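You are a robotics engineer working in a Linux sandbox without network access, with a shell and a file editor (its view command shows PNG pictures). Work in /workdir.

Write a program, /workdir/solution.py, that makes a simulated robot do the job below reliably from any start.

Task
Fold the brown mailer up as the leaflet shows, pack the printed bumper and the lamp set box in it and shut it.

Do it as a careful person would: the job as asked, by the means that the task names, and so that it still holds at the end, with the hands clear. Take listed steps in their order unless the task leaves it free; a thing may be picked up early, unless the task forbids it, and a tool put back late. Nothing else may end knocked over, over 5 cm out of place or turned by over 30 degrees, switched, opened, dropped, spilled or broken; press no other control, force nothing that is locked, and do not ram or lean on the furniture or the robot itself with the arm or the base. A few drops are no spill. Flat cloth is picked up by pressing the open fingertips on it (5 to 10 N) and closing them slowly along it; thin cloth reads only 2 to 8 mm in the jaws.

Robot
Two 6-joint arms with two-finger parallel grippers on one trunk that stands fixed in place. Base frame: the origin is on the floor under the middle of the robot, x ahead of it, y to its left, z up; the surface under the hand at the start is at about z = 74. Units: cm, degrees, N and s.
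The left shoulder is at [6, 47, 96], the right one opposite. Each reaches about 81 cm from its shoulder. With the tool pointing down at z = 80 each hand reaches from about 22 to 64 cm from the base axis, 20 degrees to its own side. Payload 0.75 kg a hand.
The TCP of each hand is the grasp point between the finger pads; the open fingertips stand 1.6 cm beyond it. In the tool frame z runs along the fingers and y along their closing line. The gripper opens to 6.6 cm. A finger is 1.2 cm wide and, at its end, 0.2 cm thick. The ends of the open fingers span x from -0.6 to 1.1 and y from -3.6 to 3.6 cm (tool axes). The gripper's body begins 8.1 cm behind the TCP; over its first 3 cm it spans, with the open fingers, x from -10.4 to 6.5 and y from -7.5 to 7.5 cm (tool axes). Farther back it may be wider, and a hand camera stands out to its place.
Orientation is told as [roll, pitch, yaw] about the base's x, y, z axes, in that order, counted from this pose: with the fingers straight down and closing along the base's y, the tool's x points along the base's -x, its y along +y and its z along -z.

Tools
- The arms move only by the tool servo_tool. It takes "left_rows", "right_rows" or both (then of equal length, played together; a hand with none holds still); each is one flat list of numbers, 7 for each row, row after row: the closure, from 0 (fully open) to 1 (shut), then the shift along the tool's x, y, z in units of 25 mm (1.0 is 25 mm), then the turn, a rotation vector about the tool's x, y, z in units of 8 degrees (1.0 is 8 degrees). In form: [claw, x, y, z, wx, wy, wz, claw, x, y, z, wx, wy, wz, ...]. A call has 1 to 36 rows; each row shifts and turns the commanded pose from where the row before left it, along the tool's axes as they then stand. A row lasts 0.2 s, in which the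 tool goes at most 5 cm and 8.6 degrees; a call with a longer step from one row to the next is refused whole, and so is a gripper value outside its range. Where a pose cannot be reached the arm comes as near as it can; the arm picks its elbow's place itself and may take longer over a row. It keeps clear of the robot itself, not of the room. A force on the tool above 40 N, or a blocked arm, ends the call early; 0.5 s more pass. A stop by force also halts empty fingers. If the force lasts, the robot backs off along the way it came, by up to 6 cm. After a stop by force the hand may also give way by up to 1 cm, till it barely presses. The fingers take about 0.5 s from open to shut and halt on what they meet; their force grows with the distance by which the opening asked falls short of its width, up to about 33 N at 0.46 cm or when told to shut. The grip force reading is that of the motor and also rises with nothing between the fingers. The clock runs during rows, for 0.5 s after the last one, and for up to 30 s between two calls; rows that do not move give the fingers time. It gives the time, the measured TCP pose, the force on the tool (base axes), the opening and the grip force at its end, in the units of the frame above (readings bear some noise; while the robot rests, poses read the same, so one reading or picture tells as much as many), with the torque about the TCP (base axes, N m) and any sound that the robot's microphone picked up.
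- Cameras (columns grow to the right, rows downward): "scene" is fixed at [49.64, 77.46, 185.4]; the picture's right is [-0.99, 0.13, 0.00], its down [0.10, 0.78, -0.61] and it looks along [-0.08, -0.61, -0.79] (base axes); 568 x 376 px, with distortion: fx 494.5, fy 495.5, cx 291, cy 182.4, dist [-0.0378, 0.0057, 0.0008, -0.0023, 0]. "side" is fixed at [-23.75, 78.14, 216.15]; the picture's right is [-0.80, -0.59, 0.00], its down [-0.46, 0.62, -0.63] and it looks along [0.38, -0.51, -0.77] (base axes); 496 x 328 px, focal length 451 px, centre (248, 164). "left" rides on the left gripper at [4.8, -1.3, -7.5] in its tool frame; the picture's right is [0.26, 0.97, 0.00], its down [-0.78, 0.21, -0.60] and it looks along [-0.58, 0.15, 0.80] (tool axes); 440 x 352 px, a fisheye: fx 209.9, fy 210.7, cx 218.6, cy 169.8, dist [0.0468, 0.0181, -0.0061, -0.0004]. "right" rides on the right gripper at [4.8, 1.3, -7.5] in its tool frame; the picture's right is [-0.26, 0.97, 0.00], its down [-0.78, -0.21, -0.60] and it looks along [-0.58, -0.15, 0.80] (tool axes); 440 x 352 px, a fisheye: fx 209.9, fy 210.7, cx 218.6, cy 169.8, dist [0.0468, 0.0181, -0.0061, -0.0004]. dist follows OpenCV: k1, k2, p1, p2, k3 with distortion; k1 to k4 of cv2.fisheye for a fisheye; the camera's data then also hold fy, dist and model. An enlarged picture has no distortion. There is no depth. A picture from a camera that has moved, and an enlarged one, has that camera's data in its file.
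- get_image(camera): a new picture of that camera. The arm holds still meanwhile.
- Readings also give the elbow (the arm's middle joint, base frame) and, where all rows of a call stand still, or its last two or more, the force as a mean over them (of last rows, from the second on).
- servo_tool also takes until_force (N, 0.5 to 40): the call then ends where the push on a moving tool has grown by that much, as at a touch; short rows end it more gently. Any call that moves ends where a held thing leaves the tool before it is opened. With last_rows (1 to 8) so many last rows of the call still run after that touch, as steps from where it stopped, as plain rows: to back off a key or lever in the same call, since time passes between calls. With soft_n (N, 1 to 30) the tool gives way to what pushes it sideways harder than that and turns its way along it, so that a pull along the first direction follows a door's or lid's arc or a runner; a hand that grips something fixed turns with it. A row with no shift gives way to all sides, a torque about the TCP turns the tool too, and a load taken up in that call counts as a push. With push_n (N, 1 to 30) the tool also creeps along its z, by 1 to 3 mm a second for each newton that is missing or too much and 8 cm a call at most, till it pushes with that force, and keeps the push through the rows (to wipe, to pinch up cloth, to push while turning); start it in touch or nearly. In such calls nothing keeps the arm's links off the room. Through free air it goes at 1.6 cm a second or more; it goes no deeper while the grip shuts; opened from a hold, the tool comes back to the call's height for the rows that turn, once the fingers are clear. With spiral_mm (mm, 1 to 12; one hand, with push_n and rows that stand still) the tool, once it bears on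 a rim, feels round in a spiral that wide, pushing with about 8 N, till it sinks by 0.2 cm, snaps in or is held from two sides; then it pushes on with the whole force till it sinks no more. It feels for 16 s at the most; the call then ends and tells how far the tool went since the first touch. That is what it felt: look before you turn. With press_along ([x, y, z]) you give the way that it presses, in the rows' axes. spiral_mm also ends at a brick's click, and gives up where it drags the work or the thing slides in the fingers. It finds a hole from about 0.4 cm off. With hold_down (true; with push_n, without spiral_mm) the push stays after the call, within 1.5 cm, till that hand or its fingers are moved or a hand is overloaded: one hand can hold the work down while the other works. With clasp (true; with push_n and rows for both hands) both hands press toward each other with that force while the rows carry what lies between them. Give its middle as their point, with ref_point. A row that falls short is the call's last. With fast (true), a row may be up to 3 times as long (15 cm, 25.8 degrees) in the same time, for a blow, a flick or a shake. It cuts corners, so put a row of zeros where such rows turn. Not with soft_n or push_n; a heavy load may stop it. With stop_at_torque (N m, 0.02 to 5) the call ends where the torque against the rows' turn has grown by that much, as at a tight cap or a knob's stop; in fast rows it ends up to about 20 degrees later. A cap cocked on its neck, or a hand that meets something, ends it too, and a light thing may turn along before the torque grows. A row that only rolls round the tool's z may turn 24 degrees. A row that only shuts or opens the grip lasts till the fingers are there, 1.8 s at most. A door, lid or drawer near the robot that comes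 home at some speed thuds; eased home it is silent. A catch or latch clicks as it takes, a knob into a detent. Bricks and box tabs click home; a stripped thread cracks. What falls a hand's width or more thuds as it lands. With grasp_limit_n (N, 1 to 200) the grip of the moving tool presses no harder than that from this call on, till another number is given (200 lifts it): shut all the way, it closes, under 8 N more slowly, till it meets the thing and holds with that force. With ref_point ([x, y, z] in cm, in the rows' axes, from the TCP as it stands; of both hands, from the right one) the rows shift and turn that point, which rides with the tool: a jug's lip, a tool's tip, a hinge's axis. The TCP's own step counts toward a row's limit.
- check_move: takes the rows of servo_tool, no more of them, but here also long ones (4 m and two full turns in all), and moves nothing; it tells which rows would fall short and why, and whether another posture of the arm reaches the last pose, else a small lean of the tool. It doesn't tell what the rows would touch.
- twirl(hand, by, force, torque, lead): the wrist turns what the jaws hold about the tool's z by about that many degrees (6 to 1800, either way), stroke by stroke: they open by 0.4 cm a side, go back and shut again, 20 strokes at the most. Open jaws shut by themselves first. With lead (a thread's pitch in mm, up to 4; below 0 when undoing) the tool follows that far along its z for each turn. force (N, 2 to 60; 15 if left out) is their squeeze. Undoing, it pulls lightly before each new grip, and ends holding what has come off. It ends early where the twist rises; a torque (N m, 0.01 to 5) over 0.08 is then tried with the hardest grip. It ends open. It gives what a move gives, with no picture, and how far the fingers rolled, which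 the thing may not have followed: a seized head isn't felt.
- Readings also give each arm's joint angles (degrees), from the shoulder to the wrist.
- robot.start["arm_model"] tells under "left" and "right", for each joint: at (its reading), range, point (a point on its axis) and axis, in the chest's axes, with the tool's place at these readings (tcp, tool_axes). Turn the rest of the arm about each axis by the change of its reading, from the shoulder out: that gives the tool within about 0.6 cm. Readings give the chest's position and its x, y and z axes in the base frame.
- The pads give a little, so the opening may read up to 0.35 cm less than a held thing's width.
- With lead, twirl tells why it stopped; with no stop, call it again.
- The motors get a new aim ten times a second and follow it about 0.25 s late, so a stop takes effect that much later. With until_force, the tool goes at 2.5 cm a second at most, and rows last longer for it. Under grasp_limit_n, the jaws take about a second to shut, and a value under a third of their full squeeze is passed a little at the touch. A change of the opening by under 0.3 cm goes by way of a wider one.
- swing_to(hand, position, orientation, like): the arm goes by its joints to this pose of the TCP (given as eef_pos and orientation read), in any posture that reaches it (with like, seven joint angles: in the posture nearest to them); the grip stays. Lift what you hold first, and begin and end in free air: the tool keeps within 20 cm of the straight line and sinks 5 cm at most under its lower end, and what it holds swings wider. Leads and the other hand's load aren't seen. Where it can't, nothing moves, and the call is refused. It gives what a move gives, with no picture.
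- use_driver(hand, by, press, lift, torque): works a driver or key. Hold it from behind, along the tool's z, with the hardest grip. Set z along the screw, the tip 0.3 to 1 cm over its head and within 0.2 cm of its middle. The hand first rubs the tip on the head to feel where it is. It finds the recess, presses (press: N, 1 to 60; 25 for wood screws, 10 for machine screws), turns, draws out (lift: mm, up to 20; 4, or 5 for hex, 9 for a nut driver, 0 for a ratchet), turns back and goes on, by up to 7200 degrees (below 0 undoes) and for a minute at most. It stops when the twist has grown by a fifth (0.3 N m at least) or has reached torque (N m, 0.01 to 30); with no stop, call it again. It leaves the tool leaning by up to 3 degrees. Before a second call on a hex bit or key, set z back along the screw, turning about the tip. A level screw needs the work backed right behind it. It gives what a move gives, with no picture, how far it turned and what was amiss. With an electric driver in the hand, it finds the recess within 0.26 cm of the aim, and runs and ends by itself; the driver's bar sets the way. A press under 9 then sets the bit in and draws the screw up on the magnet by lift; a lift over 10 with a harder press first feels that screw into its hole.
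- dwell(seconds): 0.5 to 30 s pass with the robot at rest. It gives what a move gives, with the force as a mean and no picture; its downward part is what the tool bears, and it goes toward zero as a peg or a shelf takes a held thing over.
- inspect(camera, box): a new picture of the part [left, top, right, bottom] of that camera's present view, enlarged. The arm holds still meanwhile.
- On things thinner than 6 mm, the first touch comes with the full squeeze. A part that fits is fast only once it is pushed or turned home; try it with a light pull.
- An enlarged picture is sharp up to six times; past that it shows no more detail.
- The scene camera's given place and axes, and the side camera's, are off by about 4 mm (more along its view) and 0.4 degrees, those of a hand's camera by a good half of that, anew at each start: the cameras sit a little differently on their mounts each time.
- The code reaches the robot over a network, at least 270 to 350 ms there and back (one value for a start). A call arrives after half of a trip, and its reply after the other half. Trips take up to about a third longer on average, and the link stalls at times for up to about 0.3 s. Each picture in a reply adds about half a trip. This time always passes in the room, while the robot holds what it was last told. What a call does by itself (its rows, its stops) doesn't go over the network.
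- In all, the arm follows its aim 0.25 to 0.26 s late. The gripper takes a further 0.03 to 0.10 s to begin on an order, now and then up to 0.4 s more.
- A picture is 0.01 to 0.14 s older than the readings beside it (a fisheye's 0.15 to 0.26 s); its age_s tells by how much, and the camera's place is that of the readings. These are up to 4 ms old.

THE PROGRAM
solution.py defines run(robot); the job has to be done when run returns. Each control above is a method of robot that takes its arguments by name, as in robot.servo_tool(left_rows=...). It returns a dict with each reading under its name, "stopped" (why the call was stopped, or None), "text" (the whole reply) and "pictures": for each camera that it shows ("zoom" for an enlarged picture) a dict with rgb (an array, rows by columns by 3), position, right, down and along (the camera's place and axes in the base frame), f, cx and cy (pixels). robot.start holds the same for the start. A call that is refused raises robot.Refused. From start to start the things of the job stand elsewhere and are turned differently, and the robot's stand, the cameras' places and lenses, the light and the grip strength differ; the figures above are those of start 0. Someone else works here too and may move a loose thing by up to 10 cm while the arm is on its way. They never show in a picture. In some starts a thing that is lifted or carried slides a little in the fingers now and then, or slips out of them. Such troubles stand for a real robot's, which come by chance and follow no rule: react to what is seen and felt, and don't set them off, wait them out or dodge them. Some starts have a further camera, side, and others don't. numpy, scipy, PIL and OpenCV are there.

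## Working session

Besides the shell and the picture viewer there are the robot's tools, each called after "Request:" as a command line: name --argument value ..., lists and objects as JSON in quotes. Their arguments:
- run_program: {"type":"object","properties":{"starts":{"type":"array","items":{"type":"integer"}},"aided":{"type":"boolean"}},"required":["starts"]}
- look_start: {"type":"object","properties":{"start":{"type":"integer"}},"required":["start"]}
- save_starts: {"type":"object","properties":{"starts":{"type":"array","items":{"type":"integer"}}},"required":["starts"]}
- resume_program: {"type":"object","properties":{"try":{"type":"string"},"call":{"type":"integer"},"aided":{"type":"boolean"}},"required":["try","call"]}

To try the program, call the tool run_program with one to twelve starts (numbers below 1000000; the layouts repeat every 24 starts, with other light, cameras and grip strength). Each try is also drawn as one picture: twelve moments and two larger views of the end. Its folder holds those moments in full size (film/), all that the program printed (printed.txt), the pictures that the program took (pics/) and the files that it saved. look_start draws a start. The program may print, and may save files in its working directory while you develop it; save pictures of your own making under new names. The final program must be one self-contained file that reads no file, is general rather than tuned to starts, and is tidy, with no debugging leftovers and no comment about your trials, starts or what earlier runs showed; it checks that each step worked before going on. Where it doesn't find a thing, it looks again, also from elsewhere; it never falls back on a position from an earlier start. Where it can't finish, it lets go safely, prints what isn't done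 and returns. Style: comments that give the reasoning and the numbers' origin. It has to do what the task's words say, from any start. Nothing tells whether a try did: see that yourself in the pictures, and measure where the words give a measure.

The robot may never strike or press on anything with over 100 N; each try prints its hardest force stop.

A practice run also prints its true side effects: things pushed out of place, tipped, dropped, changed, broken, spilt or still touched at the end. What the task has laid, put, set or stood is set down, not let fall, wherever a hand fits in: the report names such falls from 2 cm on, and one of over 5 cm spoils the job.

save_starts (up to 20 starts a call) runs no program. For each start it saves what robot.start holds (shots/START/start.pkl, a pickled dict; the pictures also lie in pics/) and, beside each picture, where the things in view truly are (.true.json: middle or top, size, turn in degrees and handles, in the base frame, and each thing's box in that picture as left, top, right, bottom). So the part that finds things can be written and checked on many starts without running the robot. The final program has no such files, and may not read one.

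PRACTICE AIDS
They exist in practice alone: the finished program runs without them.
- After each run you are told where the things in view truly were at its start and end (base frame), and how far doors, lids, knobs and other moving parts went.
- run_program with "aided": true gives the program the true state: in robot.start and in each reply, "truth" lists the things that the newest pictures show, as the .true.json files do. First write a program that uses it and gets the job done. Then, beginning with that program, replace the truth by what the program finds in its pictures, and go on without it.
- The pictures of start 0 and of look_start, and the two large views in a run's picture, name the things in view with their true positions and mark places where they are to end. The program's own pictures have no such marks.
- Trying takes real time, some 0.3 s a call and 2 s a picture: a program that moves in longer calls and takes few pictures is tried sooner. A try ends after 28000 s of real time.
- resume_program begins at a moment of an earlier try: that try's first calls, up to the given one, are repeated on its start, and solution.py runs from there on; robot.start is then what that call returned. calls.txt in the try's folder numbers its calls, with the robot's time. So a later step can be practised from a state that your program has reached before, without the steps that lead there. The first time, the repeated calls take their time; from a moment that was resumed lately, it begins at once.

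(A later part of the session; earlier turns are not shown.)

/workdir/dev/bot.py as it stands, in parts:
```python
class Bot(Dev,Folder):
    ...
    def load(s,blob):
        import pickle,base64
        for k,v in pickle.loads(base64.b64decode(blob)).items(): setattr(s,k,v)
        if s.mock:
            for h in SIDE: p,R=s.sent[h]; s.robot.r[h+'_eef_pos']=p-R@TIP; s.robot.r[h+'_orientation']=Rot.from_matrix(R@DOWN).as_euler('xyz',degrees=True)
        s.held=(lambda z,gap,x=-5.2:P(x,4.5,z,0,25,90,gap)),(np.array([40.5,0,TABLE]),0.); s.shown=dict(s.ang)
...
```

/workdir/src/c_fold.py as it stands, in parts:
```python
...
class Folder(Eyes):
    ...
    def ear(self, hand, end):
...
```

```bash
cd /workdir; cat src/c_fold.py; cat dev/devlib.py dev/bot.py dev/r1.py dev/r3.py; cat mk.sh res.sh show.sh
```

```text
class Unfinished(Exception):
    pass


def framed(tip, R, gap, jaw, near):
    back, out, roll = Rot.from_matrix(R @ DOWN).as_euler('YXZ', degrees=True)
    return P(*tip, back, -out, wrap(roll - near) + near, gap, jaw)


def on_ear(end, wall, ear, spin, gap=0., jaw=0, away=0., dy=0.):
    c, s = polar(1, wall)
    up, inward, Y = np.array([end * c, 0, s]), np.array([-end * s, 0, c]), np.array([0, 1., 0])
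    c, s = polar(1, ear)
    along, normal = c * Y + s * inward, c * inward - s * Y
    c, s = polar(1, spin)
    z = -(c * along + s * up)
    tip = np.array([5.15 * end, 8.5 + dy, 0.15]) + 2.3 * up + 2.1 * along - away * z
    return framed(tip, np.c_[np.cross(-normal, z), -normal, z], gap, jaw, -60 * end)


FRONT, BACK = -1, 1
NAME = {FRONT: 'front', BACK: 'back'}
SWING = {FRONT: (48, [0, 50, 90, 110, 140], [85, 85, 0, -25, -40]),
         BACK: (35, [0, 30, 60, 90, 110, 140, 162], [80, 72, 38, -5, -45, -58, -72])}
SURVEY = [P(0, 14, 12, 0, 10, 0), P(0, 11, 10, -20, 0, 0), P(0, 11, 10, 20, 0, 0), P(-5, 8, 5, 0, 25, 90), P(0, 14, 8, 0, 20, -90),
          P(3, 9, 5, -5, 65, -90), P(5, 11, 4, 7, 55, -99), P(-1, 11, 7, 0, 8, -180)]


class Folder(Eyes):
    def refresh(self, *hands, cm=0.6, deg=2.):
        self.unsure(cm, deg)
        return any([self.look(hand) for hand in hands])

    def on_card(self, point):
        x, y = self.local(point)[:2]
        if self.standing and x < 0:
            return False
        return -9.5 < x < 19.5 and abs(y) < 6.8 or abs(x) < 3.8 and abs(y) < 19.5 or abs(x) < 9.3 and abs(y) < 11.3

    def drag(self, x, y):
        F = lambda z: P(0, 10, z, 0, 8, 0, 0)
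        for _ in range(8):
            pivot = self.world([4, 0, 0])
            shift, turn = [x + 4, y, TABLE] - pivot, float(np.clip(wrap(-self.heading), -50, 50))
            if np.linalg.norm(shift) < 1.2 and abs(turn) < 3:
                self.heading = wrap(self.heading)
                return
            if np.linalg.norm(shift) > 4 and abs(turn) > 40:
                turn = 0.
            carried = lambda p: pivot + shift + rot('Z', turn) @ (p - pivot)
            span = rot('Z', -turn / 2) @ [0, 10, 0]
            spots = [pivot + [i, j, 0] for i in range(-10, 11) for j in range(-10, 11)]
            spot = min((p for p in spots if self.on_card(p + span) and self.on_card(p - span)),
                       key=lambda p: sum(((q - [38, 0, TABLE])**2).sum() for q in (p, carried(p))))
            self.both([F(9), F(1.5), F(1), F(0.4), F(-0.2)], 20, frame=(spot, -turn / 2), tag='dpress')
            grip = lambda: ((self.read('left')[0] + self.read('right')[0]) / 2 * [1, 1, 0],
                            np.degrees(np.arctan2(*((self.read('left')[0] - self.read('right')[0])[:2] * [-1, 1]))))
            (start, start_angle), aim, aim_angle = grip(), carried(spot), turn / 2
            for _ in range(2):
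                self.both([F(-0.2)], 6, 18, frame=(aim, aim_angle), tag='dragged')
                at, angle = grip()
                short, short_angle = carried(start + [0, 0, TABLE]) - at - [0, 0, TABLE], start_angle + turn - angle
                aim, aim_angle = aim + np.clip(short, -1.5, 1.5), aim_angle + np.clip(short_angle, -8, 8)
            self.origin, self.heading = at + rot('Z', angle - start_angle) @ (self.origin - start), self.heading + angle - start_angle
            self.both([F(0.6), F(10)], 10, frame=(at + [0, 0, TABLE], angle))
            self.refresh(*SIDE, cm=1, deg=3)
        raise Unfinished('the mailer could not be slid into place')

    def survey(self):
        for pose in SURVEY:
            self.both([pose], 20, 80)
            self.refresh(*SIDE, cm=0, deg=0)
        self.both([P(0, 16, 12, 0, 10, 0)], 20, 80)

    def hold(self, hand, x, y, out):
        F = lambda z: P(x, y, z, 0, out, 0, 0)
        self.go(hand, [F(7), F(1.5), F(1), F(0.6), F(0.3)], 20)
        self.press(hand, 17)
        self.held = F, (self.origin, self.heading)

    def unhold(self, hand, z):
        self.go(hand, [self.held[0](z)], frame=self.held[1])
        self.settle(hand)

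    def lift_edge(self, hand, x, edge, length, roll, push):
        floor = 0.
        F = lambda y, z, dx=0: P(x + dx, y, floor + z, 0, 8, roll, OPEN, 1 if roll == 0 else -1)
        lead = [F(edge + 1, 5), F(edge + 1.1, 1.2), F(edge + 1.15, 0.6), F(edge + 1.2, 0.2)]
        for aim in np.arange(-0.3, -1.6, -0.35):
            self.go(hand, lead + [F(edge + 1.25, aim)], 20, tag='touch')
            lead = []
            if self.lag(hand)[2] > 0.25:
                break
        floor = aim + self.lag(hand)[2]
        lead, last, behind = [F(edge + 1.2, 0)], np.inf, 0.
        for aim in np.arange(edge - 0.7, edge - 2.8, -0.4):
            if not self.go(hand, lead + [F(aim, 0.3 * max(0, behind - 0.2), -0.35)], 3, tag='seek'):
                return None
            lead, behind = [], self.lag(hand)[1]
            felt = aim + behind
            if last - felt < 0.17 and behind > 0.6 or behind > 1.4:
                break
            last = felt
        else:
            return None
        A = lambda f, r=length, d=push, dx=-0.35: F(felt - length + polar(r, f)[0] - d, 0.3 + polar(r, f)[1], dx)
        self.go(hand, [A(f) for f in np.linspace(0, 48, 7)], 5, tag='lift')
        self.go(hand, [A(48, length, 0, 0), A(40, length + 1, 0, 0), A(20, length + 1.2, 0, 0), F(felt + 1, 0.4), F(felt + 0.3, 0.3)], 10, tag='off')
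        self.go(hand, [F(felt - 0.7, 0.35), A(15, length - 0.3, 0.7, 0), A(30, length - 1, 0.7, 0), A(42, length - 1.5, 0.5, 0)], 5, tag='under')
        return felt + 0.1 - edge

    def wall(self, end):
        hand, holder, x = 'left', 'right', 7.5 * end
        spin, walls, ears = SWING[end]
        F = lambda y, z, gap: P(x, y, z, 0, 8, 0, gap, 1)
        self.move({hand: [P(x, 14, 10, 0, 8, 0)], holder: [P(4 * end, 8, 10, 0, 18, 0, 0)]}, 20)
        for attempt in range(3):
            self.hold(holder, 4 * end, 5, 18)
            self.refresh(hand)
            dy = self.lift_edge(hand, x, 13.15, 4.65, 0, 1.2 + 0.15 * attempt) or 0.
            shut, ajar = on_ear(end, 0, 82, 15, dy=dy), on_ear(end, 0, 82, 15, 3, 1, dy=dy + 0.4)
            self.go(hand, [F(9.7 + dy, 2.2, 4.5), ajar, shut, shut], 6, tag='pinch')
            if self.width(hand) > 0.08:
                break
            self.go(hand, [ajar, ajar, F(11, 7, 4)], 10)
            self.unhold(holder, 7)
        else:
            raise Unfinished(f'the {NAME[end]} wall is not up')
        self.lying -= {(NAME[end] + ' ear', 1)}
        self.unhold(holder, 7)
        self.hold(holder, 0, 17.5, 20)
        self.refresh(hand)
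        A = lambda f, *grip: on_ear(end, f, np.interp(f, [0, 30], [82, np.interp(30, walls, ears)]), *grip, dy=dy)
        self.go(hand, [A(f, 15) for f in (10, 20, 30, 40, 50, 62, 62, 62)], 6, tag='first')
        self.go(hand, [A(f, 15) for f in (50, 40, 30)] + [A(30, 15, 1.2, 1)] * 2, 6, tag='loose')
        self.go(hand, [A(30, (15 + spin) / 2, 1.2, 1), A(30, spin, 1.2, 1), A(30, spin), A(30, spin)], 6, tag='again')
        G = lambda f, **grip: on_ear(end, f, np.interp(f, walls, ears), spin, dy=dy, **grip) - P(0, 0, np.interp(f, [135, 162], [0, 1.5]), gap=0)
        self.go(hand, [G(f) for f in np.linspace(35, 90, 12)], 6, tag='over')
        self.go(hand, [G(f) for f in np.linspace(95, 140, 10)], 6, tag='over')
        for f in np.linspace(140, walls[-1], 4)[1:]: self.go(hand, [G(f)], 6, tag='over')
        self.wait(6); self.status('held',[hand])
        self.go(hand, [G(f) for f in np.linspace(walls[-1], 88, 14)[1:]], 6, tag='back')
        self.go(hand, [G(88, gap=2.5), G(88, gap=2.5), G(88, gap=2.5, away=7)], 10, tag='free')
        self.settle(hand)
        self.unhold(holder, 9)
        self.lying -= {(part, s) for part in (NAME[end] + ' ear', 'front' if end == FRONT else 'lid') for s in (1, -1)}
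        self.standing.append(([4.6 * end, -13.5, -1], [6.8 * end, 13.5, 6.2]))
        if end == BACK:
            self.standing.append(([5, -13, 5], [10, 13, 21]))
        self.go(hand, [P(0, 18, 12, 0, 10, 0, 0)], 20)
        self.refresh(*SIDE, cm=1, deg=3)

    def grab(self, hand):
        F = lambda z, gap, x=-5.2: P(x, 4.5, z, 0, 25, 90, gap)
        self.go(hand, [P(-5, 20, 13, 0, 10, self.goal[hand][6], 4), P(-6, 18, 13, 0, 10, 90, 4), F(9, 4.5, -5.5)], 20, 80)
        self.go(hand, [F(3.2, 4.5, -5.5), *[F(3.2, gap) for gap in np.linspace(4, 0, 11)], F(3.2, 0)], 10, tag='grab')
        self.origin, self.heading = np.array([40.5, 0, TABLE]), 0.
        self.go(hand, [F(3.3, 0)], 6, 15, tag='carry')
        self.press(hand, 15)
        self.held = F, (self.origin, self.heading)
        self.unsure(0.6, 2)

    def ungrab(self, hand):
        F, frame = self.held
        self.go(hand, [F(3.3, 0), F(3.3, 0)], frame=frame)
        self.restart(hand)
        self.go(hand, [F(3.3, 1), F(3.3, 2), F(3.3, 4, -5.5)], frame=frame)
        self.go(hand, [F(10, 4, -5.5), P(-6, 18, 13, 0, 10, 90, 4)], 15, tag='ungrab')
        self.settle(hand)

    def inspect_side(self, hand):
        self.go(hand, [P(-1, 19, 12, 0, 15, -90, OPEN)], 20, 80)
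        self.settle(hand)
        self.refresh(hand, cm=0.4, deg=1.5)

    def ear(self, hand, end):
        def B(f, rho=None):
            y, n = polar(rho or np.interp(f, [90, 180], [3.2, 2.3]), f)
            return P(end * (5.28 - n), 8.5 + y, 3.6, -5 * end, 65, -90, np.clip(n + np.interp(f, [60, 90, 110], [2.8, 1.5, 0.15]), 0, OPEN), -end)
        near = B(-50, 4.5)
        far = np.r_[near[0], 17, 6, near[3:]]
        if abs(self.goal[hand][6] + 90) > 20:
            self.go(hand, [P(-3, 20, 13, 0, 10, self.goal[hand][6], 0), P(-3, 20, 13, 0, 10, -90, 0)], 20, 80)
        self.inspect_side(hand)
        self.go(hand, [far], 20, 80)
        self.settle(hand)
        self.go(hand, [near], 10)
        self.go(hand, [B(f) for f in range(-30, 151, 20)], 5, tag='sweep')
        self.go(hand, [P(end * 4.98, 6.2, 3.6, -5 * end, 65, -90, 0)] * 3, 4, tag='clamp')
        self.wait(3)
        self.go(hand, [B(150), B(130), B(110), B(95), P(end * 2.2, 11, 4.6, -5 * end, 65, -90, 5, -end),
                       P(end * 2.2, 16, 7, -5 * end, 65, -90, 3, -end)], 8, tag='free')
        self.standing.append(([0.4 * end, 7.2 * SIDE[hand], -1], [5 * end, 9 * SIDE[hand], 5.8]))

    def flap(self, hand):
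        F = lambda y, z, gap=OPEN, jaw=-1, out=8: P(-2.8, y, z, 0, out, -180, gap, jaw)
        self.go(hand, [P(-3, 20, 13, 0, 10, self.goal[hand][6]), P(-3, 20, 13, 0, 10, -90)], 20, 80)
        self.inspect_side(hand)
        self.go(hand, [P(-2.8, 20, 14, 0, 8, -180)], 20, 80)
        for attempt in range(2):
            dy = self.lift_edge(hand, -2.8, 20.85, 5.85, -180, 1.2 + 0.15 * attempt) or 0.
            self.go(hand, [F(dy + 16.6, 3.2, 4.5), F(dy + 16.1, 3.3, 3), F(dy + 15.6, 3.4, 0, 0), F(dy + 15.6, 3.4, 0, 0)], 5, tag='pinch')
            if self.width(hand) > 0.08:
                break
            self.go(hand, [F(dy + 16.3, 3.4, 3), F(dy + 16.3, 3.4, 3), F(dy + 18, 9, 4)], 10)
        else:
            raise Unfinished(f'the {hand} side wall is not up')

        def A(outer, lean, up, gap=0., dy=0.):
            y, z = np.add(polar(5.81, outer), polar(up, lean))
            return F(dy + 8.82 + y, z + 0.15, gap, 0, 90 - lean)
        self.go(hand, [A(f, 82 + f / 8, 3.25 + f / 200, dy=dy + 0.45 - f / 200) for f in range(10, 91, 10)], 6, tag='raise')
        self.lying -= {('flap', SIDE[hand])}
        O = lambda y, z, gap, out=12: P(-1.4, y, z, -7, out, -180, gap, -1)
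        self.go(hand, [F(8.8, 9.7, 3.4, -1, -3), O(12, 8.5, 3.4, 5), O(12.8, 5.6, 3.4), O(12, 5.4, 3.4)], 8, tag='slide')
        self.go(hand, [O(10.1, 5.4, 3.0), O(10.1, 5.4, 3.0)], 6, tag='in')
        self.go(hand, [O(10.1, 5.4, 1.5), O(10.1, 5.4, 0), O(10.1, 5.4, 0)], tag='deep')
        for outer, lean in ((68, 88), (56, 98), (45, 108)):
            y, z = polar(5.35, outer)
            self.go(hand, [O(9 + y, z + 0.15, 0, 90 - lean)] * 2, 5, tag='crease')
        self.wait(2)
        self.go(hand, [O(13.8, 4.2, 3, -10)] * 2, tag='let go')
        self.go(hand, [O(14.8, 6, 4, 0), O(14.8, 12.5, 4, 0), F(19, 12.5, 3.4, 1, 10)], 12, tag='open')
        self.settle(hand)
        self.roll(hand)

    def roll(self, hand):
        I = lambda y, z, gap, out=14: P(-1.4, y, z, -7, out, -180, gap, 1)
        O = lambda z, gap, out: P(-1.4, 8.9, z, -7, out, -180, gap, -1)
        self.go(hand, [I(19, 6, 3.4), I(14, 6.2, 3.4), I(10.5, 6.8, 3.4), I(8.6, 7.0, 3.2)], 10, tag='upright')
        for p in ((7.6, 6.8, 2.8), (7.2, 6.0, 2.4), (7.15, 5.2, 2.2), (7.1, 4.4, 2.0, 10)):
            self.go(hand, [I(*p), I(*p)], 4, tag='wipe')
        for p in ((3.2, 2.3, 5), (2.2, 2.8, 0), (1.3, 3.1, -3)):
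            self.go(hand, [O(*p), O(*p)], 4, tag='down')
        for gap in (2.5, 2.0, 1.6, 1.25, 0.9):
            self.go(hand, [O(1.3, gap, -4)] * 3, 4, tag='foot')
        C = lambda z, gap, y=8.5, out=0: P(-1.4, y, z, -7, out, -180, gap)
        self.go(hand, [C(1.4, 3)] * 2, tag='loose')
        self.go(hand, [C(7.5, 3), C(7.5, 0)], 10, tag='free')
        self.settle(hand)
        T = lambda z: P(0, 8.35, z, -15, 0, -180, 0)
        self.go(hand, [T(7.3)])
        for z in (6.0, 5.5, 5.0, 4.6): self.go(hand, [T(z)] * 2, 4, tag='seat')
        self.go(hand, [T(8), C(14, 3, 20, 8)], 10, tag='free')


# ---------------------------------------------------------------- dev only
from scipy.spatial import cKDTree
import sys
SHORT={'front wall':'F','back wall':'B','lid':'lid','tuck flap':'tuck'}
for s_ in('left','right'):
    for a_,b_ in(('front ear','fe'),('back ear','be'),('outer wall','o'),('wall top','t'),('inner wall','i'),('lid wing','w')): SHORT[s_+' '+a_]=s_[0].upper()+b_
def _grid(xs,ys,ds,st=1.2):
    g=[np.linspace(a,b,max(2,int(np.ceil(abs(b-a)/st))+1)) for a,b in(xs,ys,ds)]
    G=np.stack(np.meshgrid(*g,indexing='ij'),-1); m=np.ones(G.shape[:3],bool); m[1:-1,1:-1,1:-1]=0
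    return G[m]*[1,1,-1]
BODYP={'rail':np.r_[_grid((-2.2,2.0),(-7.5,7.5),(9,11.5)),_grid((-3.3,3.3),(-3.5,3.5),(9,11.5))],'cam':_grid((4.1,6.5),(-2.5,2.5),(8.7,11)),
       'big':np.r_[_grid((-10.9,-6.5),(-2.5,2.5),(10.5,15.5)),_grid((-6.5,-3),(-2,2),(13,15.5))],'wrist':_grid((-3,3),(-3,3),(11.5,23),1.5)}
def hand_pts(h,tip,R,gap):
    o={k:tip+v@R.T for k,v in BODYP.items()}
    f=[(x,s*(gap/2+y),-d) for d in np.arange(3,9.1,1) for s in(1,-1) for x in np.linspace(-min(3,.55+.38*d),min(3,.55+.28*d),4) for y in(.087*d,min(2.6,.2+.43*d))]
    o['fing']=tip+np.array(f)@R.T
    q,_=ik(h,tip,R); az,up=np.radians([-SIDE[h]*q[0],q[1]+11.31]); E=np.array([6,47*SIDE[h],96])+UPPER*np.array([np.sin(up)*np.cos(az),np.sin(up)*np.sin(az),np.cos(up)])
    W=tip-R@TIP-HAND*R[:,2]; u=unit(W-E); a=unit(np.cross(u,[0,0,1])); c=np.cross(u,a)
    o['arm']=np.array([E+(W-E)*t+2.8*(a*np.cos(k)+c*np.sin(k)) for t in np.linspace(0,1,12) for k in np.arange(6)*1.047])
    return o
def panel_pts(A):
    g=lambda k:A.get(k,0.)
    def rect(T,x0,x1,y0,y1,keep=None):
        p=_grid((x0,x1),(y0,y1),(0,0),0.9)
        if keep: p=p[keep(p)]
        return p@T[0].T+T[1]
    def hinge(T,ax,pt,a):
        R=Rot.from_rotvec(np.radians(a)*np.array(ax,float)).as_matrix(); pt=np.array(pt,float); return T[0]@R,T[0]@(pt-R@pt)+T[1]
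    I=(np.eye(3),np.array([0,0,.15])); F=hinge(I,(0,1,0),(-5.15,0,0),g('F')); B=hinge(I,(0,-1,0),(5.15,0,0),g('B')); L=hinge(B,(0,-1,0),(10.93,0,0),g('lid')); K=hinge(L,(0,-1,0),(20.9,0,0),g('tuck'))
    o={'F':rect(F,-10.92,-5.15,-8.5,8.5),'B':rect(B,5.15,10.93,-8.5,8.5),'lid':rect(L,10.93,20.9,-7.7,7.7),'tuck':rect(K,20.9,26,-7.5,7.5)}
    for n,s in(('L',1),('R',-1)):
        o[n+'fe']=rect(hinge(F,(s,0,0),(0,8.5*s,0),g(n+'fe')),-10.7,-5.5,8.5*s,13*s); o[n+'be']=rect(hinge(B,(s,0,0),(0,8.5*s,0),g(n+'be')),5.5,10.7,8.5*s,13*s)
        o[n+'w']=rect(hinge(L,(s,0,0),(0,7.7*s,0),g(n+'w')),11.2,20.5,7.7*s,12*s,lambda p:abs(p[:,1])-7.7<(p[:,0]-11)*.9)
        O=hinge(I,(s,0,0),(0,8.82*s,0),g(n+'o')); T=hinge(O,(s,0,0),(0,14.63*s,0),g(n+'t')); N=hinge(T,(s,0,0),(0,15.31*s,0),g(n+'i'))
        o[n+'o']=rect(O,-5.15,5.15,8.82*s,14.63*s); o[n+'i']=rect(N,-4.9,4.9,15.31*s,20.9*s)
    return o
class Dev:
    """mixin: logs, truth, clearance"""
    def __init__(s,robot):
        s.log=open('log.txt','a'); s.ang={}; s.n=0; s.true=None; s.items={}; s.tag=''; s.quiet=False; s.warn=[]; s.told=set(); s.mock=type(robot).__name__=='M'; s.shown={}
        s.cams=dict(robot.start.get('pictures',{})); super().__init__(robot); s.take(robot.start); s.shown=dict(s.ang)
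    def L(s,*a): print(*a,file=s.log,flush=True)
    def take(s,r):
        tr=r.get('truth',[])
        if isinstance(tr,dict): tr=tr['things']
        for t in tr:
            n=t['name'].replace('brown mailer ','')
            if n in SHORT: s.ang[SHORT[n]]=t['now']
            elif t['name']=='brown mailer': s.true=(np.array(t['centre']),(t['yaw']+90+180)%360-180,t['tilt'])
            else: s.items[n]=t
    def sync(s):
        if s.true is not None: s.origin=np.r_[s.true[0][:2],TABLE]; s.heading=s.true[1]
    def call(s,name,**k):
        r=super().call(name,**k); s.n+=1; s.take(r)
        if r.get('stopped') or 'short' in r.get('text',''): s.L('   STOP',s.n,r.get('stopped'),[l[:200] for l in r['text'].split('\n') if 'short' in l])
        for l in r.get('text','').split('\n'):
            if l and not l.startswith(('clock','left_','right_','chest','stopped','truth')) and l[:25] not in s.told: s.L('   TEXT',s.n,l[:250]); s.told|={l[:25]}-{l[:25]*('sound' in l or 'click' in l or 'force' in l)}
        return r
    def follow(s,steps,tag='',**k):
        w=[]; N=len(next(iter(steps.values()))); hh=(99,''); tb=(99,'')
        for h in steps:
            Q=[ik(h,*s.pose(h,g)) for g in steps[h]]; q=np.array([x[0] for x in Q]); d=max(x[1] for x in Q)
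            if d>59.8 or abs(q[:,5]).max()>168 or abs(q[:,3]).max()>168 or q[:,1].max()>68 or q[:,4].min()<8 or q[:,4].max()>122 or q[:,2].max()>165: w.append(f'IK {h[0]} d{d:.1f} {q.min(0).round().astype(int).tolist()} {q.max(0).round().astype(int).tolist()}')
        for i in sorted(set(range(0,N,2 if s.mock else 99))|{N-1}):
            Pn={}
            for h in SIDE:
                g=steps[h][i] if h in steps else s.goal[h]; Pn[h]=hand_pts(h,*s.pose(h,g),g[7])
            nm={h:np.concatenate([[k_]*len(v) for k_,v in Pn[h].items()]) for h in SIDE}; A={h:np.vstack(list(Pn[h].values())) for h in SIDE}
            d,j=cKDTree(A['left']).query(A['right'],distance_upper_bound=4); m=d.argmin()
            if d[m]<hh[0]: hh=(d[m],f"{nm['left'][j[m]]}/{nm['right'][m]}@{i}/{N}")
            for h in steps:
                m=A[h][:,2].argmin()
                if nm[h][m]!='fing' and A[h][m,2]-TABLE<tb[0]: tb=(A[h][m,2]-TABLE,h[0]+nm[h][m])
        if hh[0]<2.2: w.append(f'HH {hh[0]:.1f} {hh[1]}')
        if tb[0]<1.0: w.append(f'TB {tb[0]:.1f} {tb[1]}')
        if s.true is not None:
            pp=panel_pts(s.ang); Rb=rot('Z',s.true[1]); ob=np.r_[s.true[0][:2],TABLE]
            pn=np.concatenate([[n]*len(p) for n,p in pp.items()]); T=cKDTree(np.vstack(list(pp.values()))); worst={}
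            for i in sorted(set(range(0,N,2 if s.mock else 4))|{N-1}):
                for h in steps:
                    for k_,v in hand_pts(h,*s.pose(h,steps[h][i]),steps[h][i][7]).items():
                        pl=np.maximum(v[:,0]-17.5,v[:,2]-84).min()
                        if pl<1: worst[h[0]+k_+'~plat']=min(worst.get(h[0]+k_+'~plat',(9,0)),(pl,i))
                        if k_=='fing': continue
                        d,j=T.query((v-ob)@Rb,distance_upper_bound=3); m=d.argmin()
                        if d[m]<0.9: n=f'{h[0]}{k_}~{pn[j[m]]}'; worst[n]=min(worst.get(n,(9,0)),(d[m],i))
            w+=[f'{n} {d:.1f}@{i}/{N}' for n,(d,i) in worst.items()]
        ok=super().follow(steps,**k)
        if tag or w or not ok or any(abs(v-s.shown.get(k,0))>3 for k,v in s.ang.items()): s.status(tag,list(steps),w)
        return ok
    def status(s,tag,hands=(),w=()):
        r=s.reply; t=f"{s.n} {tag}"; f=lambda v,n=1:','.join(f'{x:.{n}f}' for x in v)
        for h in hands:
            p,R=s.read(h); Z=rot('Z',-s.heading)
            t+=f" |{h[0]} {f(s.local(p))} e{f(Z@(p-s.goal[h][:3]))} F{f(Z@r[h+'_contact_force'],0)} w{r[h+'_width']:.2f}"
        if s.true is not None:
            t+=f" |box {f(s.local(s.true[0])[:2])} {s.true[1]-s.heading:.0f}"+(f" t{s.true[2]}" if s.true[2] else '')
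            t+=''.join(f' {k}{v:.0f}' for k,v in sorted(s.ang.items()) if abs(v-s.shown.get(k,0))>1.4)
            s.shown.update({k:v for k,v in s.ang.items() if abs(v-s.shown.get(k,0))>1.4})
        s.L(t+(' !! '+'; '.join(w) if w else ''))
    def state(s): s.L('   STATE',' '.join(f'{k}{v:.0f}' for k,v in sorted(s.ang.items()) if abs(v)>.9),s.true)
    def zoom(s,cam,p,half):
        if cam not in s.cams:
            try: s.cams[cam]=s.call('get_image',camera=cam)['pictures'][cam]
            except Exception: return
        c=s.cams[cam];d=s.world(p)-c['position'];z=d@c['along']
        u=c['cx']+c['f']*(d@c['right'])/z;v=c['cy']+c['f']*(d@c['down'])/z;w=half*c['f']/z
        H,Wd=c['rgb'].shape[:2]
        r=s.call('inspect',camera=cam,box=[int(max(0,u-1.5*w)),int(max(0,v-w)),int(min(Wd,u+1.5*w)),int(min(H,v+w))])
        cv2.imwrite(f'z{s.n:03d}.png',r['pictures']['zoom']['rgb'][:,:,::-1])
    def pic(s,cam):
        r=s.call('get_image',camera=cam); cv2.imwrite(f'z{s.n:03d}.png',r['pictures'][cam]['rgb'][:,:,::-1])
class Bot(Dev,Folder):
    def lag(s,h):
        return np.array([0,1.5,.3]) if s.mock else super().lag(h)
    def width(s,h): return .2 if s.mock else super().width(h)
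    def lift_edge(s,*a):
        r=super().lift_edge(*a); s.L('   edge dy',r and round(r,2)); return 0 if s.mock else r
    def look(s,h,picture=None):
        if s.mock:
            s.robot.r['truth'][0].update(centre=[*s.origin[:2],74.1],yaw=s.heading-90); s.take(s.robot.r); return True
        picture=picture or s.call('get_image',camera=h)['pictures'][h]
        import pickle; pickle.dump((h,picture,{k:v for k,v in s.reply.items() if k not in('pictures','truth')},s.dump(),s.true),open(f'look{s.n:03d}.pkl','wb'))
        ok=super().look(h,picture); m,q,n,v=s.seen; f=lambda v,n=1:','.join(f'{x:.{n}f}' for x in v)
        s.L(f"{s.n} look {h[0]} {'ok' if ok else 'BAD'} q{q:.2f} n{n} m{f(m[:3])} r{f(np.degrees(m[3:]))}"+(f" |box {f(s.local(s.true[0])[:2])} {wrap(s.true[1]-s.heading):.1f}" if s.true else ''))
        im=v.cam['rgb'][:,:,::-1].copy(); Ln=s.lines
        for p,c in zip(v.project(Ln[:,:3]),Ln[:,9]): cv2.circle(im,(int(p[0]*4+.5),int(p[1]*4+.5)),5,(255,0,0) if c else (0,0,255),-1,cv2.LINE_AA,2)
        cv2.imwrite(f'l{s.n:03d}.jpg',im)
        if s.gauge is not None: s.origin=np.r_[s.true[0][:2]-s.gauge,TABLE]; s.heading=s.true[1]
        return ok
    gauge=None
    def dump(s): return {k:getattr(s,k) for k in('origin','heading','error','doubt','lying','standing','goal','sent','slack','ang','gauge','held_') if hasattr(s,k)}
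    def load(s,blob):
        import pickle,base64
        for k,v in pickle.loads(base64.b64decode(blob)).items(): setattr(s,k,v)
        if s.mock:
            for h in SIDE: p,R=s.sent[h]; s.robot.r[h+'_eef_pos']=p-R@TIP; s.robot.r[h+'_orientation']=Rot.from_matrix(R@DOWN).as_euler('xyz',degrees=True)
        s.held=(lambda z,gap,x=-5.2:P(x,4.5,z,0,25,90,gap)),(np.array([40.5,0,TABLE]),0.); s.shown=dict(s.ang)
    def in_sight(s,v): s.lines=super().in_sight(v); return s.lines
    def save(s,name):
        import pickle; s.L('MARK',name,s.n); pickle.dump(s.dump(),open(name+'.pkl','wb'))
def run(robot):
    b=Bot(robot); b.sync(); b.origin=b.origin+[.5,-.5,0]
    b.both([P(0,14,12,0,10,0)],20); b.refresh(*SIDE,cm=1,deg=2)
    b.drag(36,1); b.survey(); b.wall(FRONT); b.state(); b.drag(36,1); b.wall(BACK); b.state(); b.save('walls')
    if not b.mock and min(b.ang['F'],b.ang['B'])<65: return
    b.grab('right'); b.ear('left',FRONT); b.ear('left',BACK); b.state()
    b.go('left',[P(-3,20,13,0,10,-90,0)],15,60); b.ungrab('right')
    b.grab('left'); b.ear('right',FRONT); b.ear('right',BACK); b.state(); b.save('ears')
    b.flap('right'); b.state(); b.zoom('scene',(0,0,5),14); b.save('flap1')
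    b.ungrab('left'); b.grab('right'); b.flap('left'); b.state(); b.zoom('scene',(0,0,5),14); b.save('flap2')
def run(robot):
    b=Bot(robot); b.load(BLOB); b.gauge=np.array([0,-.05]); b.state()
    b.flap('right'); b.state(); b.zoom('scene',(0,0,5),14)
    b.ungrab('left'); b.grab('right'); b.flap('left'); b.state(); b.zoom('scene',(0,0,5),14); b.save('flap2')
cat src/a_core.py src/b_see.py src/c_fold.py dev/devlib.py dev/bot.py "$@" > solution.py
# res.sh run mark script
python3 -c "
import base64;print('BLOB=%r'%base64.b64encode(open('runs/$1/$2.pkl','rb').read()).decode())" > /tmp/blob.py
sh mk.sh /tmp/blob.py $3; python3 dev/mock.py
# show.sh run from to
sed -n "/$2/,/$3/p" runs/$1/log.txt | grep -vE "seek|touch|TEXT|STOP" | sed -E 's/ F-?[0-9]+,-?[0-9]+,-?[0-9]+//; s/!!.*//' | cut -c1-120
```

```bash
cd /workdir; ls runs/062*/; sh show.sh 062_* STATE STATE | head -5; ls runs | tail -8; grep -vE "seek|touch|TEXT" runs/062*/log.txt | cut -c1-170 | tail -75
```

```text
calls.txt
film
film.png
flap2.pkl
l003.jpg
l056.jpg
log.txt
look003.pkl
look056.pkl
pics
printed.txt
solution.py
z045.png
z097.png
   STATE B87 F88 Lbe100 Lfe100 Rbe100 Rfe100 Rw1 (array([41.9, -0.5, 74.2]), 1.0, 0)
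3 look r ok q0.58 n23 m-0.0,0.2,-0.0 r-0.1,0.1,0.9 |box 0.3,0.2 -1.1
9 lift |r -2.7,-14.7,4.9 e0.4,-0.4,-0.1 w6.62 |box -0.0,-0.0 0 Ri46 Rt14
10 off |r -2.8,-17.8,0.4 e-0.0,-0.1,-0.2 w6.61 |box -0.0,-0.0 0 Ri20 Rt0
11 under |r -2.7,-14.8,3.3 e0.1,-0.5,-0.3 w6.62 |box -0.0,-0.0 0 Ri45 Rt11
058_start6
059_start30
059_start31
059_start6
060_start31
060_start54
061_start54
062_start54
18 crease |r -1.2,-11.4,4.9 e0.2,0.5,0.4 F-10,-8,6 w0.40 |box -0.0,-0.3 -1 Ro63 Rt34
19 crease |r -1.3,-12.5,4.3 e0.1,0.3,0.4 F-13,-13,9 w0.49 |box -0.0,-0.3 -1 Ri5 Ro50 Rt61 !! rrail~Ri 0.9@2/3
21 let go |r -1.2,-12.5,3.5 e0.1,-0.2,-0.5 F13,15,-6 w3.00 |box -0.0,-0.3 -1 Ri21 Ro40 Rt33
22 open |r -2.7,-20.8,12.2 e0.1,-0.1,-0.0 F12,8,-2 w3.38 |box -0.0,-0.3 -1
23 upright |r -1.3,-10.4,6.5 e0.1,-0.2,-0.1 F-10,-11,2 w3.20 |box -0.0,-0.3 -1 Ri33 Ro79 Rt48
24 wipe |r -1.3,-9.1,6.4 e0.0,-0.2,-0.0 F-9,-11,3 w2.80 |box -0.0,-0.3 -1 Ro89
25 wipe |r -1.2,-8.3,5.9 e0.1,0.0,0.2 F-10,-12,7 w2.37 |box -0.0,-0.3 -1 Ri38 Ro91 Rt64
26 wipe |r -1.2,-7.9,5.2 e0.2,0.3,0.2 F-7,-8,8 w2.24 |box -0.0,-0.3 -1 Ri43 Rt77
27 wipe |r -1.1,-8.2,4.4 e0.2,-0.1,0.1 F-9,-11,5 w2.03 |box 0.1,-0.4 0 Rbe89 Rfe89 Ri52 Ro88 Rt93
28 down |r -1.2,-7.9,3.3 e0.2,-0.2,0.0 F-11,-14,7 w2.15 |box 0.1,-0.4 -1 Rbe92 Ri59 Ro90 Rt95
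29 down |r -1.3,-7.7,2.1 e0.1,-0.2,-0.1 F-5,-6,6 w3.10 |box 0.1,-0.4 -1 Rbe89 Ro89
30 down |r -1.3,-7.6,1.1 e0.1,-0.2,-0.1 F-10,-14,5 w3.15 |box 0.1,-0.4 -1 Rt97
   STOP 31 stopped in row 3 (right hand): the held thing left the tool; the commanded pose is now the measured one []
31 foot |r -1.3,-7.8,1.1 e0.0,0.0,0.0 F1,1,-0 w2.79 |box 0.1,-0.4 0 Ri75 Rt88
32 foot |r -1.3,-8.1,1.1 e0.0,-0.2,-0.2 F10,12,-0 w2.03 |box 0.2,-0.4 0 Ri90 Rt79
33 foot |r -1.4,-8.4,1.0 e0.0,-0.3,-0.3 F0,0,-8 w1.59 |box 0.2,-0.4 0 Ri105 Rt71
   STOP 34 stopped in row 3 (right hand): the held thing left the tool; the commanded pose is now the measured one []
34 foot |r -1.4,-8.4,1.0 e0.0,0.0,0.0 F-1,-1,-0 w1.57 |box 0.2,-0.4 0 Ri107
   STOP 35 stopped in row 3 (right hand): the held thing left the tool; the commanded pose is now the measured one []
35 foot |r -1.5,-8.6,1.0 e0.0,0.0,0.0 F-6,-7,-0 w0.98 |box 0.1,-0.4 0 Ri103 Rt78
36 loose |r -1.4,-8.7,1.1 e-0.0,-0.2,-0.3 F13,14,-6 w3.06 |box 0.1,-0.4 0
37 free |r -1.3,-8.8,7.3 e0.1,-0.3,-0.2 F-1,-0,-8 w0.04 |box 0.2,-0.4 0 Ri101
39 seat |r -0.2,-8.2,6.2 e-0.2,0.2,0.2 F3,2,7 w0.04 |box 0.2,-0.4 0 Ri98 Rt81
40 seat |r -0.1,-8.1,6.1 e-0.1,0.3,0.6 F-0,1,11 w0.04 |box 0.2,-0.4 0 Ro90
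41 seat |r -0.1,-7.9,5.5 e-0.1,0.4,0.5 F1,1,9 w0.04 |box 0.2,-0.4 0 Ri87 Rt92
42 seat |r -0.1,-7.8,5.2 e-0.1,0.5,0.6 F-2,-1,9 w0.04 |box 0.2,-0.4 0
43 free |r -1.5,-19.7,14.2 e-0.1,0.3,0.2 F12,9,-4 w2.97 |box 0.1,-0.5 -1
   STATE B86 F88 Lbe100 Lfe100 Rbe89 Rfe89 Ri87 Ro90 Rt92 Rw1 (array([42. , -1. , 74.2]), 0.0, 0)
47  |l -7.9,5.8,2.1 e-1.1,0.7,-1.2 F10,-10,-6 w3.97 |box -1.6,1.2 -1 Lfe89
48 ungrab |l -6.8,18.5,12.1 e-0.8,0.5,-0.9 F9,-9,-5 w3.97 |box -1.6,1.2 -1
51 grab |r -5.2,-4.5,3.5 e-0.0,0.0,0.3 F-9,-7,5 w0.17 |box 0.1,0.3 -1
52 carry |r -5.3,-4.6,3.5 e-0.1,-0.1,0.2 F12,11,-7 w0.17 |box 0.0,0.2 -1 F89
56 look l ok q0.62 n22 m-1.0,-1.4,-0.3 r0.4,0.1,1.8 |box 0.5,-0.1 -0.2
62 lift |l -2.9,14.5,5.1 e0.3,0.1,0.2 F-1,3,-8 w6.60 |box 0.1,-0.0 -1 t2 Li34 Lo7 Lt17
63 off |l -2.8,17.6,0.5 e-0.0,-0.2,-0.1 F-10,8,4 w6.55 |box 0.1,-0.0 -1 t2 Li15 Lo-0 Lt5
64 under |l -2.7,14.6,3.3 e0.1,0.2,-0.2 F-3,5,-5 w6.60 |box 0.1,-0.0 -1 t2 Li33 Lo5 Lt16
   edge dy 0.03
65 pinch |l -2.9,15.2,3.5 e-0.1,-0.4,0.1 F12,-12,-1 w0.17 |box 0.1,0.1 0 t2 Li42 Lo13 Lt24
66 raise |l -2.9,9.1,8.9 e-0.1,0.5,-0.7 F-13,16,-5 w0.17 |box 0.1,0.4 0 t4 Li3 Lo86 Lt2
67 slide |l -1.4,10.6,5.6 e0.0,0.2,-0.1 F-9,11,4 w3.37 |box 0.1,0.4 0 t2 Li18 Lo58 Lt11
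68 in |l -1.4,8.8,5.5 e0.0,0.2,-0.2 F-10,12,2 w3.04 |box 0.1,0.4 0 t2 Lo76
69 deep |l -1.9,9.1,5.5 e-0.5,-1.0,0.1 F11,-21,-8 w0.62 |box -0.1,0.6 2 t3 Li-1 Lo90 Lt-9
70 crease |l -1.9,9.3,5.6 e-0.5,-1.7,0.5 F-7,-3,3 w0.49 |box -0.1,0.8 2 t3 Li5 Lt-4
71 crease |l -2.0,9.5,5.6 e-0.6,-2.5,1.0 F-7,-7,4 w0.50 |box -0.1,0.9 2 t3 Li8 Lt-2 !! lrail~Li 0.8@2/3
72 crease |l -2.1,9.7,5.3 e-0.7,-3.1,1.4 F-7,-10,9 w0.64 |box -0.2,1.0 2 t2 Lt4 !! lrail~Li 0.3@2/3; lcam~Li 0.5@2/3
74 let go |l -1.7,11.1,4.2 e-0.4,-1.2,0.3 F9,-20,1 w3.10 |box -0.1,1.1 1 t2 Lfe87 Li19 Lo66 Lt6 !! lrail~Li 0.1@2/3; lcam~Li 0.5@2/3
75 open |l -2.9,20.5,12.3 e-0.1,-0.2,0.1 F9,-6,-4 w3.45 |box -0.0,1.3 2 t4 F87 Li14 Lo50 Lt2
76 upright |l -0.9,11.3,6.2 e0.5,1.2,-0.4 F-11,18,3 w3.06 |box 0.3,1.1 0 t4 Lbe104 Lfe113 Lo91 Lt4
77 wipe |l -0.3,10.7,6.1 e1.0,1.7,-0.3 F-9,24,9 w2.61 |box 0.6,0.7 -1 t3 Lbe128 Lfe146 Lt7
78 wipe |l 0.1,10.1,5.9 e1.4,1.7,0.2 F-8,26,15 w2.19 |box 0.9,0.3 -2 t2 Lbe145 Lfe166 Lo93
79 wipe |l 0.3,9.8,5.5 e1.7,1.6,0.5 F-6,25,18 w2.36 |box 1.1,-0.1 -2 t1 F86 Lbe151 Lt8
80 wipe |l 0.4,9.5,5.2 e1.7,1.5,0.9 F-11,26,19 w1.79 |box 1.1,-0.3 -2 Lbe149 Lfe161 Lt14
   STOP 81 stopped in row 3 (left hand): the force on the tool passed its limit at 40 N (the readings are from after the stop); the commanded pose is now the measured one
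81 down |l 0.6,9.8,5.2 e0.0,0.0,0.0 F6,-4,6 w2.26 |box 1.3,-0.5 -3 Lbe142 Lfe150 Lt13
   STOP 82 stopped in row 6 (left hand): the force on the tool passed its limit at 40 N (the readings are from after the stop); the commanded pose is now the measured one
82 down |l 1.3,9.7,5.3 e0.0,0.0,0.0 F3,-1,4 w2.69 |box 1.8,-0.9 -3 Lbe139 Lfe145 Lt15 !! lrail~Li 0.1@4/7; lcam~Li 0.3@6/7
   STOP 83 stopped in row 6 (left hand): the force on the tool passed its limit at 40 N (the readings are from after the stop); the commanded pose is now the measured one
83 down |l 1.6,9.6,5.4 e0.0,0.0,0.0 F8,-6,6 w2.94 |box 2.1,-1.3 -4 Lt18 !! lrail~Li 0.1@7/8; lcam~Li 0.2@7/8
   STOP 84 stopped in row 7 (left hand): the force on the tool passed its limit at 40 N (the readings are from after the stop); the commanded pose is now the measured one
84 foot |l 1.8,9.4,5.4 e0.0,0.0,0.0 F2,-1,4 w2.88 |box 2.3,-1.4 -4 Lbe137 Lt22 !! lrail~Li 0.2@8/9; lcam~Li 0.4@8/9
   STOP 85 stopped in row 8 (left hand): the force on the tool passed its limit at 40 N (the readings are from after the stop); the commanded pose is now the measured one
85 foot |l 1.9,9.0,5.2 e0.0,0.0,0.0 F8,-6,5 w2.14 |box 2.5,-1.6 -4 Lbe135 Lt24 !! lrail~Li 0.1@8/9; lcam~Li 0.6@8/9
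86 foot |l 1.8,8.6,4.9 e3.2,0.5,3.6 F14,5,33 w1.50 |box 2.6,-1.6 -4 Lbe141 Lfe156 Lt27 !! lrail~Li 0.2@8/9
87 foot |l 1.4,8.7,4.6 e2.8,0.4,3.4 F15,1,18 w1.09 |box 2.5,-1.6 -3 Lbe136 Lfe149 Lt26 !! lrail~Li 0.3@0/3
88 foot |l 0.8,8.8,4.2 e2.2,0.4,2.9 F7,6,13 w0.74 |box 2.4,-1.6 -3 Lbe128 Lfe146 !! lrail~Li 0.2@0/3
89 loose |l 0.9,9.4,4.1 e2.3,0.9,2.7 F11,6,17 w2.70 |box 2.6,-1.8 -3 Lbe139 Lfe170 !! lrail~Li 0.2@2/3
90 free |l -1.3,8.7,7.7 e0.1,0.2,0.2 F7,-6,-6 w0.00 |box 2.1,-1.3 -2 t1 F87 Lbe100 Lfe101 Li16 Lo80 Lt14
91  |l -0.3,8.2,7.1 e-0.3,-0.2,-0.2 F11,-13,-4 w0.00 |box 2.1,-1.3 -2 t1 Lo85
92 seat |l -0.2,8.0,5.8 e-0.2,-0.3,-0.2 F-2,3,5 w0.00 |box 2.1,-1.4 -2 Li14 Lo91
93 seat |l -0.2,8.0,5.6 e-0.2,-0.3,0.1 F-1,1,10 w0.00 |box 2.2,-1.4 -2
94 seat |l -0.1,7.9,5.6 e-0.1,-0.5,0.6 F-0,2,15 w0.00 |box 2.3,-1.5 -2 Lfe107 Lt19
95 seat |l -0.1,7.8,5.5 e-0.1,-0.5,0.9 F-2,2,18 w0.00 |box 2.3,-1.5 -2 Lfe110 Lt23
96 free |l -1.8,19.6,14.0 e-0.4,-0.4,-0.0 F11,-9,-4 w2.98 |box 2.2,-1.4 -2 Lfe101 Lt12
   STATE B85 F87 Lbe101 Lfe101 Li14 Lo91 Lt12 Rbe89 Rfe89 Ri84 Ro90 Rt95 (array([43.5, -0.3, 74.2]), -4.0, 0)
MARK flap2 97
```

View /workdir/start0/pics/000_scene.png

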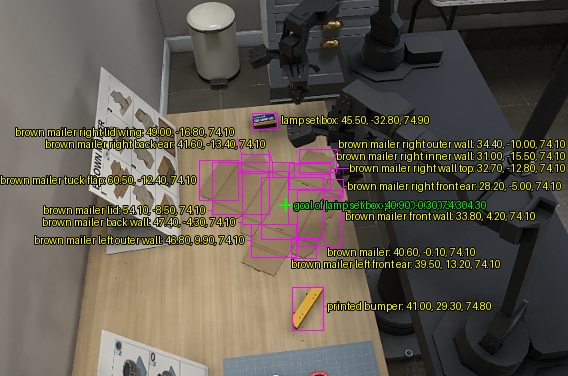

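```bash
cd /workdir
python3 - <<'E'
import json,glob
d=json.load(open('shots/6/pics/'+sorted(__import__('os').listdir('shots/6/pics'))[0].split('.')[0]+'.true.json'))
for f in sorted(glob.glob('shots/6/pics/*scene.true.json')):
    for t in json.load(open(f))['things']:
        if 'mailer' not in t['name'] or t['name']=='brown mailer': print(t)
E
cat dev/mock.py; grep -vE "seek|touch|TEXT" runs/062*/log.txt | cut -c1-150 | sed -n 5,14p; grep TEXT runs/062*/log.txt | cut -c1-260
```

```text
{'name': 'brown mailer', 'centre': [37.9, 1.3, 74.1], 'size': [17.6, 10.3, 0.3], 'yaw': -96.0, 'tilt': 0, 'foot_top_z': [74.0, 74.3], 'box': [279, 184, 353, 252]}
{'name': 'printed bumper', 'centre': [34.1, 37.4, 74.8], 'size': [11.6, 2.4, 1.7], 'yaw': 142.0, 'tilt': 0, 'foot_top_z': [74.0, 75.7], 'box': [206, 132, 248, 143]}
{'name': 'lamp set box', 'centre': [33.4, -26.6, 74.9], 'size': [7.0, 4.2, 1.8], 'yaw': -78.0, 'tilt': 0, 'foot_top_z': [74.0, 75.8]}
# kinematic stand-in: python3 dev/mock.py [start]  (runs solution.py, perfect arms, box fixed)
import sys,os,pickle,json,glob,numpy as np
from scipy.spatial.transform import Rotation as Rot
n=sys.argv[1] if len(sys.argv)>1 else '6'
st=pickle.load(open(f'/workdir/shots/{n}/start.pkl','rb')); D=np.diag([-1.,1,-1])
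class M:
    Refused=RuntimeError
    def __init__(s):
        s.start=st; s.r={k:v for k,v in st.items() if k!='pictures'}; s.r['truth']=[{'name':'brown mailer','centre':[float(os.environ.get('CX',36)),0,74.1],'yaw':-90,'tilt':0}]; st['truth']=s.r['truth']; s.r['truth'][0]['centre'][1]=float(os.environ.get('CY',0)); s.r['text']=''; s.r['stopped']=None; s.t=0
    def servo_tool(s,**k):
        for h in('left','right'):
            if h+'_rows' not in k: continue
            p=np.array(s.r[h+'_eef_pos'],float); R=Rot.from_euler('xyz',s.r[h+'_orientation'],degrees=True).as_matrix()@D
            rows=np.array(k[h+'_rows']).reshape(-1,7); assert len(rows)<=36
            for w in rows:
                assert np.linalg.norm(w[1:4])<=2.0 and np.linalg.norm(w[4:])<=1.075,w
                p=p+R@w[1:4]*2.5; R=R@Rot.from_rotvec(np.radians(w[4:]*8)).as_matrix()
            s.r[h+'_eef_pos']=p; s.r[h+'_orientation']=Rot.from_matrix(R@D).as_euler('xyz',degrees=True); s.r[h+'_width']=6.6*(1-w[0])
        return dict(s.r)
    def dwell(s,**k): return dict(s.r)
    def swing_to(s,hand,position,orientation,**k): s.r[hand+'_eef_pos']=position; s.r[hand+'_orientation']=orientation; return dict(s.r)
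    def get_image(s,camera): return dict(s.r,pictures=st['pictures'])
    def inspect(s,camera,box): return dict(s.r,pictures={'zoom':st['pictures']['scene']})
src=open('/workdir/solution.py').read(); os.makedirs('/tmp/mock',exist_ok=True); os.chdir('/tmp/mock')
for f in glob.glob('*'): os.remove(f)
g={}; exec(compile(src,'solution.py','exec'),g); m=M()
for kv in os.environ.get('ANG','').split():
    k,v=kv.split('='); m.r['truth'].append({'name':{b:a for a,b in g['SHORT'].items()}[k],'now':float(v)})
for h in('left','right'):
    if os.environ.get('UP'): m.r[h+'_eef_pos']=st[h+'_eef_pos']=[35,22 if h=='left' else -18,90]
g['run'](m)
for l in open('log.txt'):
    if '!!' in l: print(l.split('|')[0],l.split('!!')[1],end='')
11 under |r -2.7,-14.8,3.3 e0.1,-0.5,-0.3 F-8,-10,-0 w6.62 |box -0.0,-0.0 0 Ri45 Rt11
   edge dy -0.09
12 pinch |r -2.6,-15.4,3.3 e0.2,0.1,-0.1 F14,12,-1 w0.18 |box -0.0,-0.1 0 Ri59 Ro9 Rt13
13 raise |r -2.8,-9.2,8.8 e0.0,-0.7,-0.8 F-14,-17,-5 w0.18 |box -0.1,-0.3 -1 t1 Ri10 Ro85 Rt-0
14 slide |r -1.1,-10.8,5.8 e0.3,-0.5,0.0 F-8,-9,5 w3.39 |box -0.0,-0.2 -1 Ri29 Ro57 Rt5
15 in |r -1.3,-8.9,5.4 e0.2,-0.3,-0.3 F-12,-13,2 w2.98 |box -0.0,-0.3 -1 Ro75
16 deep |r -1.3,-10.2,5.3 e0.1,-0.1,-0.1 F12,12,-5 w0.24 |box -0.0,-0.3 -1 Ri8 Rt0
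17 crease |r -1.4,-10.4,5.3 e0.0,0.6,0.2 F-11,-7,4 w0.31 |box -0.0,-0.3 -1 t1 Rt13
18 crease |r -1.2,-11.4,4.9 e0.2,0.5,0.4 F-10,-8,6 w0.40 |box -0.0,-0.3 -1 Ro63 Rt34
19 crease |r -1.3,-12.5,4.3 e0.1,0.3,0.4 F-13,-13,9 w0.49 |box -0.0,-0.3 -1 Ri5 Ro50 Rt61 !! rrail~Ri 0.9@2/3
   TEXT 1 right joints allow a turn about the tool's z of: [240.0, -110.0]
   TEXT 3 taken
   TEXT 39 heard: click
   TEXT 45 3.13 times; it has an f, cx and cy of its own
   TEXT 46 left joints allow a turn about the tool's z of: [280.0, -60.0]
   TEXT 81 stops so far: 1, the hardest at 40 N
   TEXT 82 stops so far: 2, the hardest at 40 N
   TEXT 83 stops so far: 3, the hardest at 40 N
   TEXT 84 stops so far: 4, the hardest at 40 N
   TEXT 85 stops so far: 5, the hardest at 40 N
   TEXT 97 3.11 times; it has an f, cx and cy of its own
```

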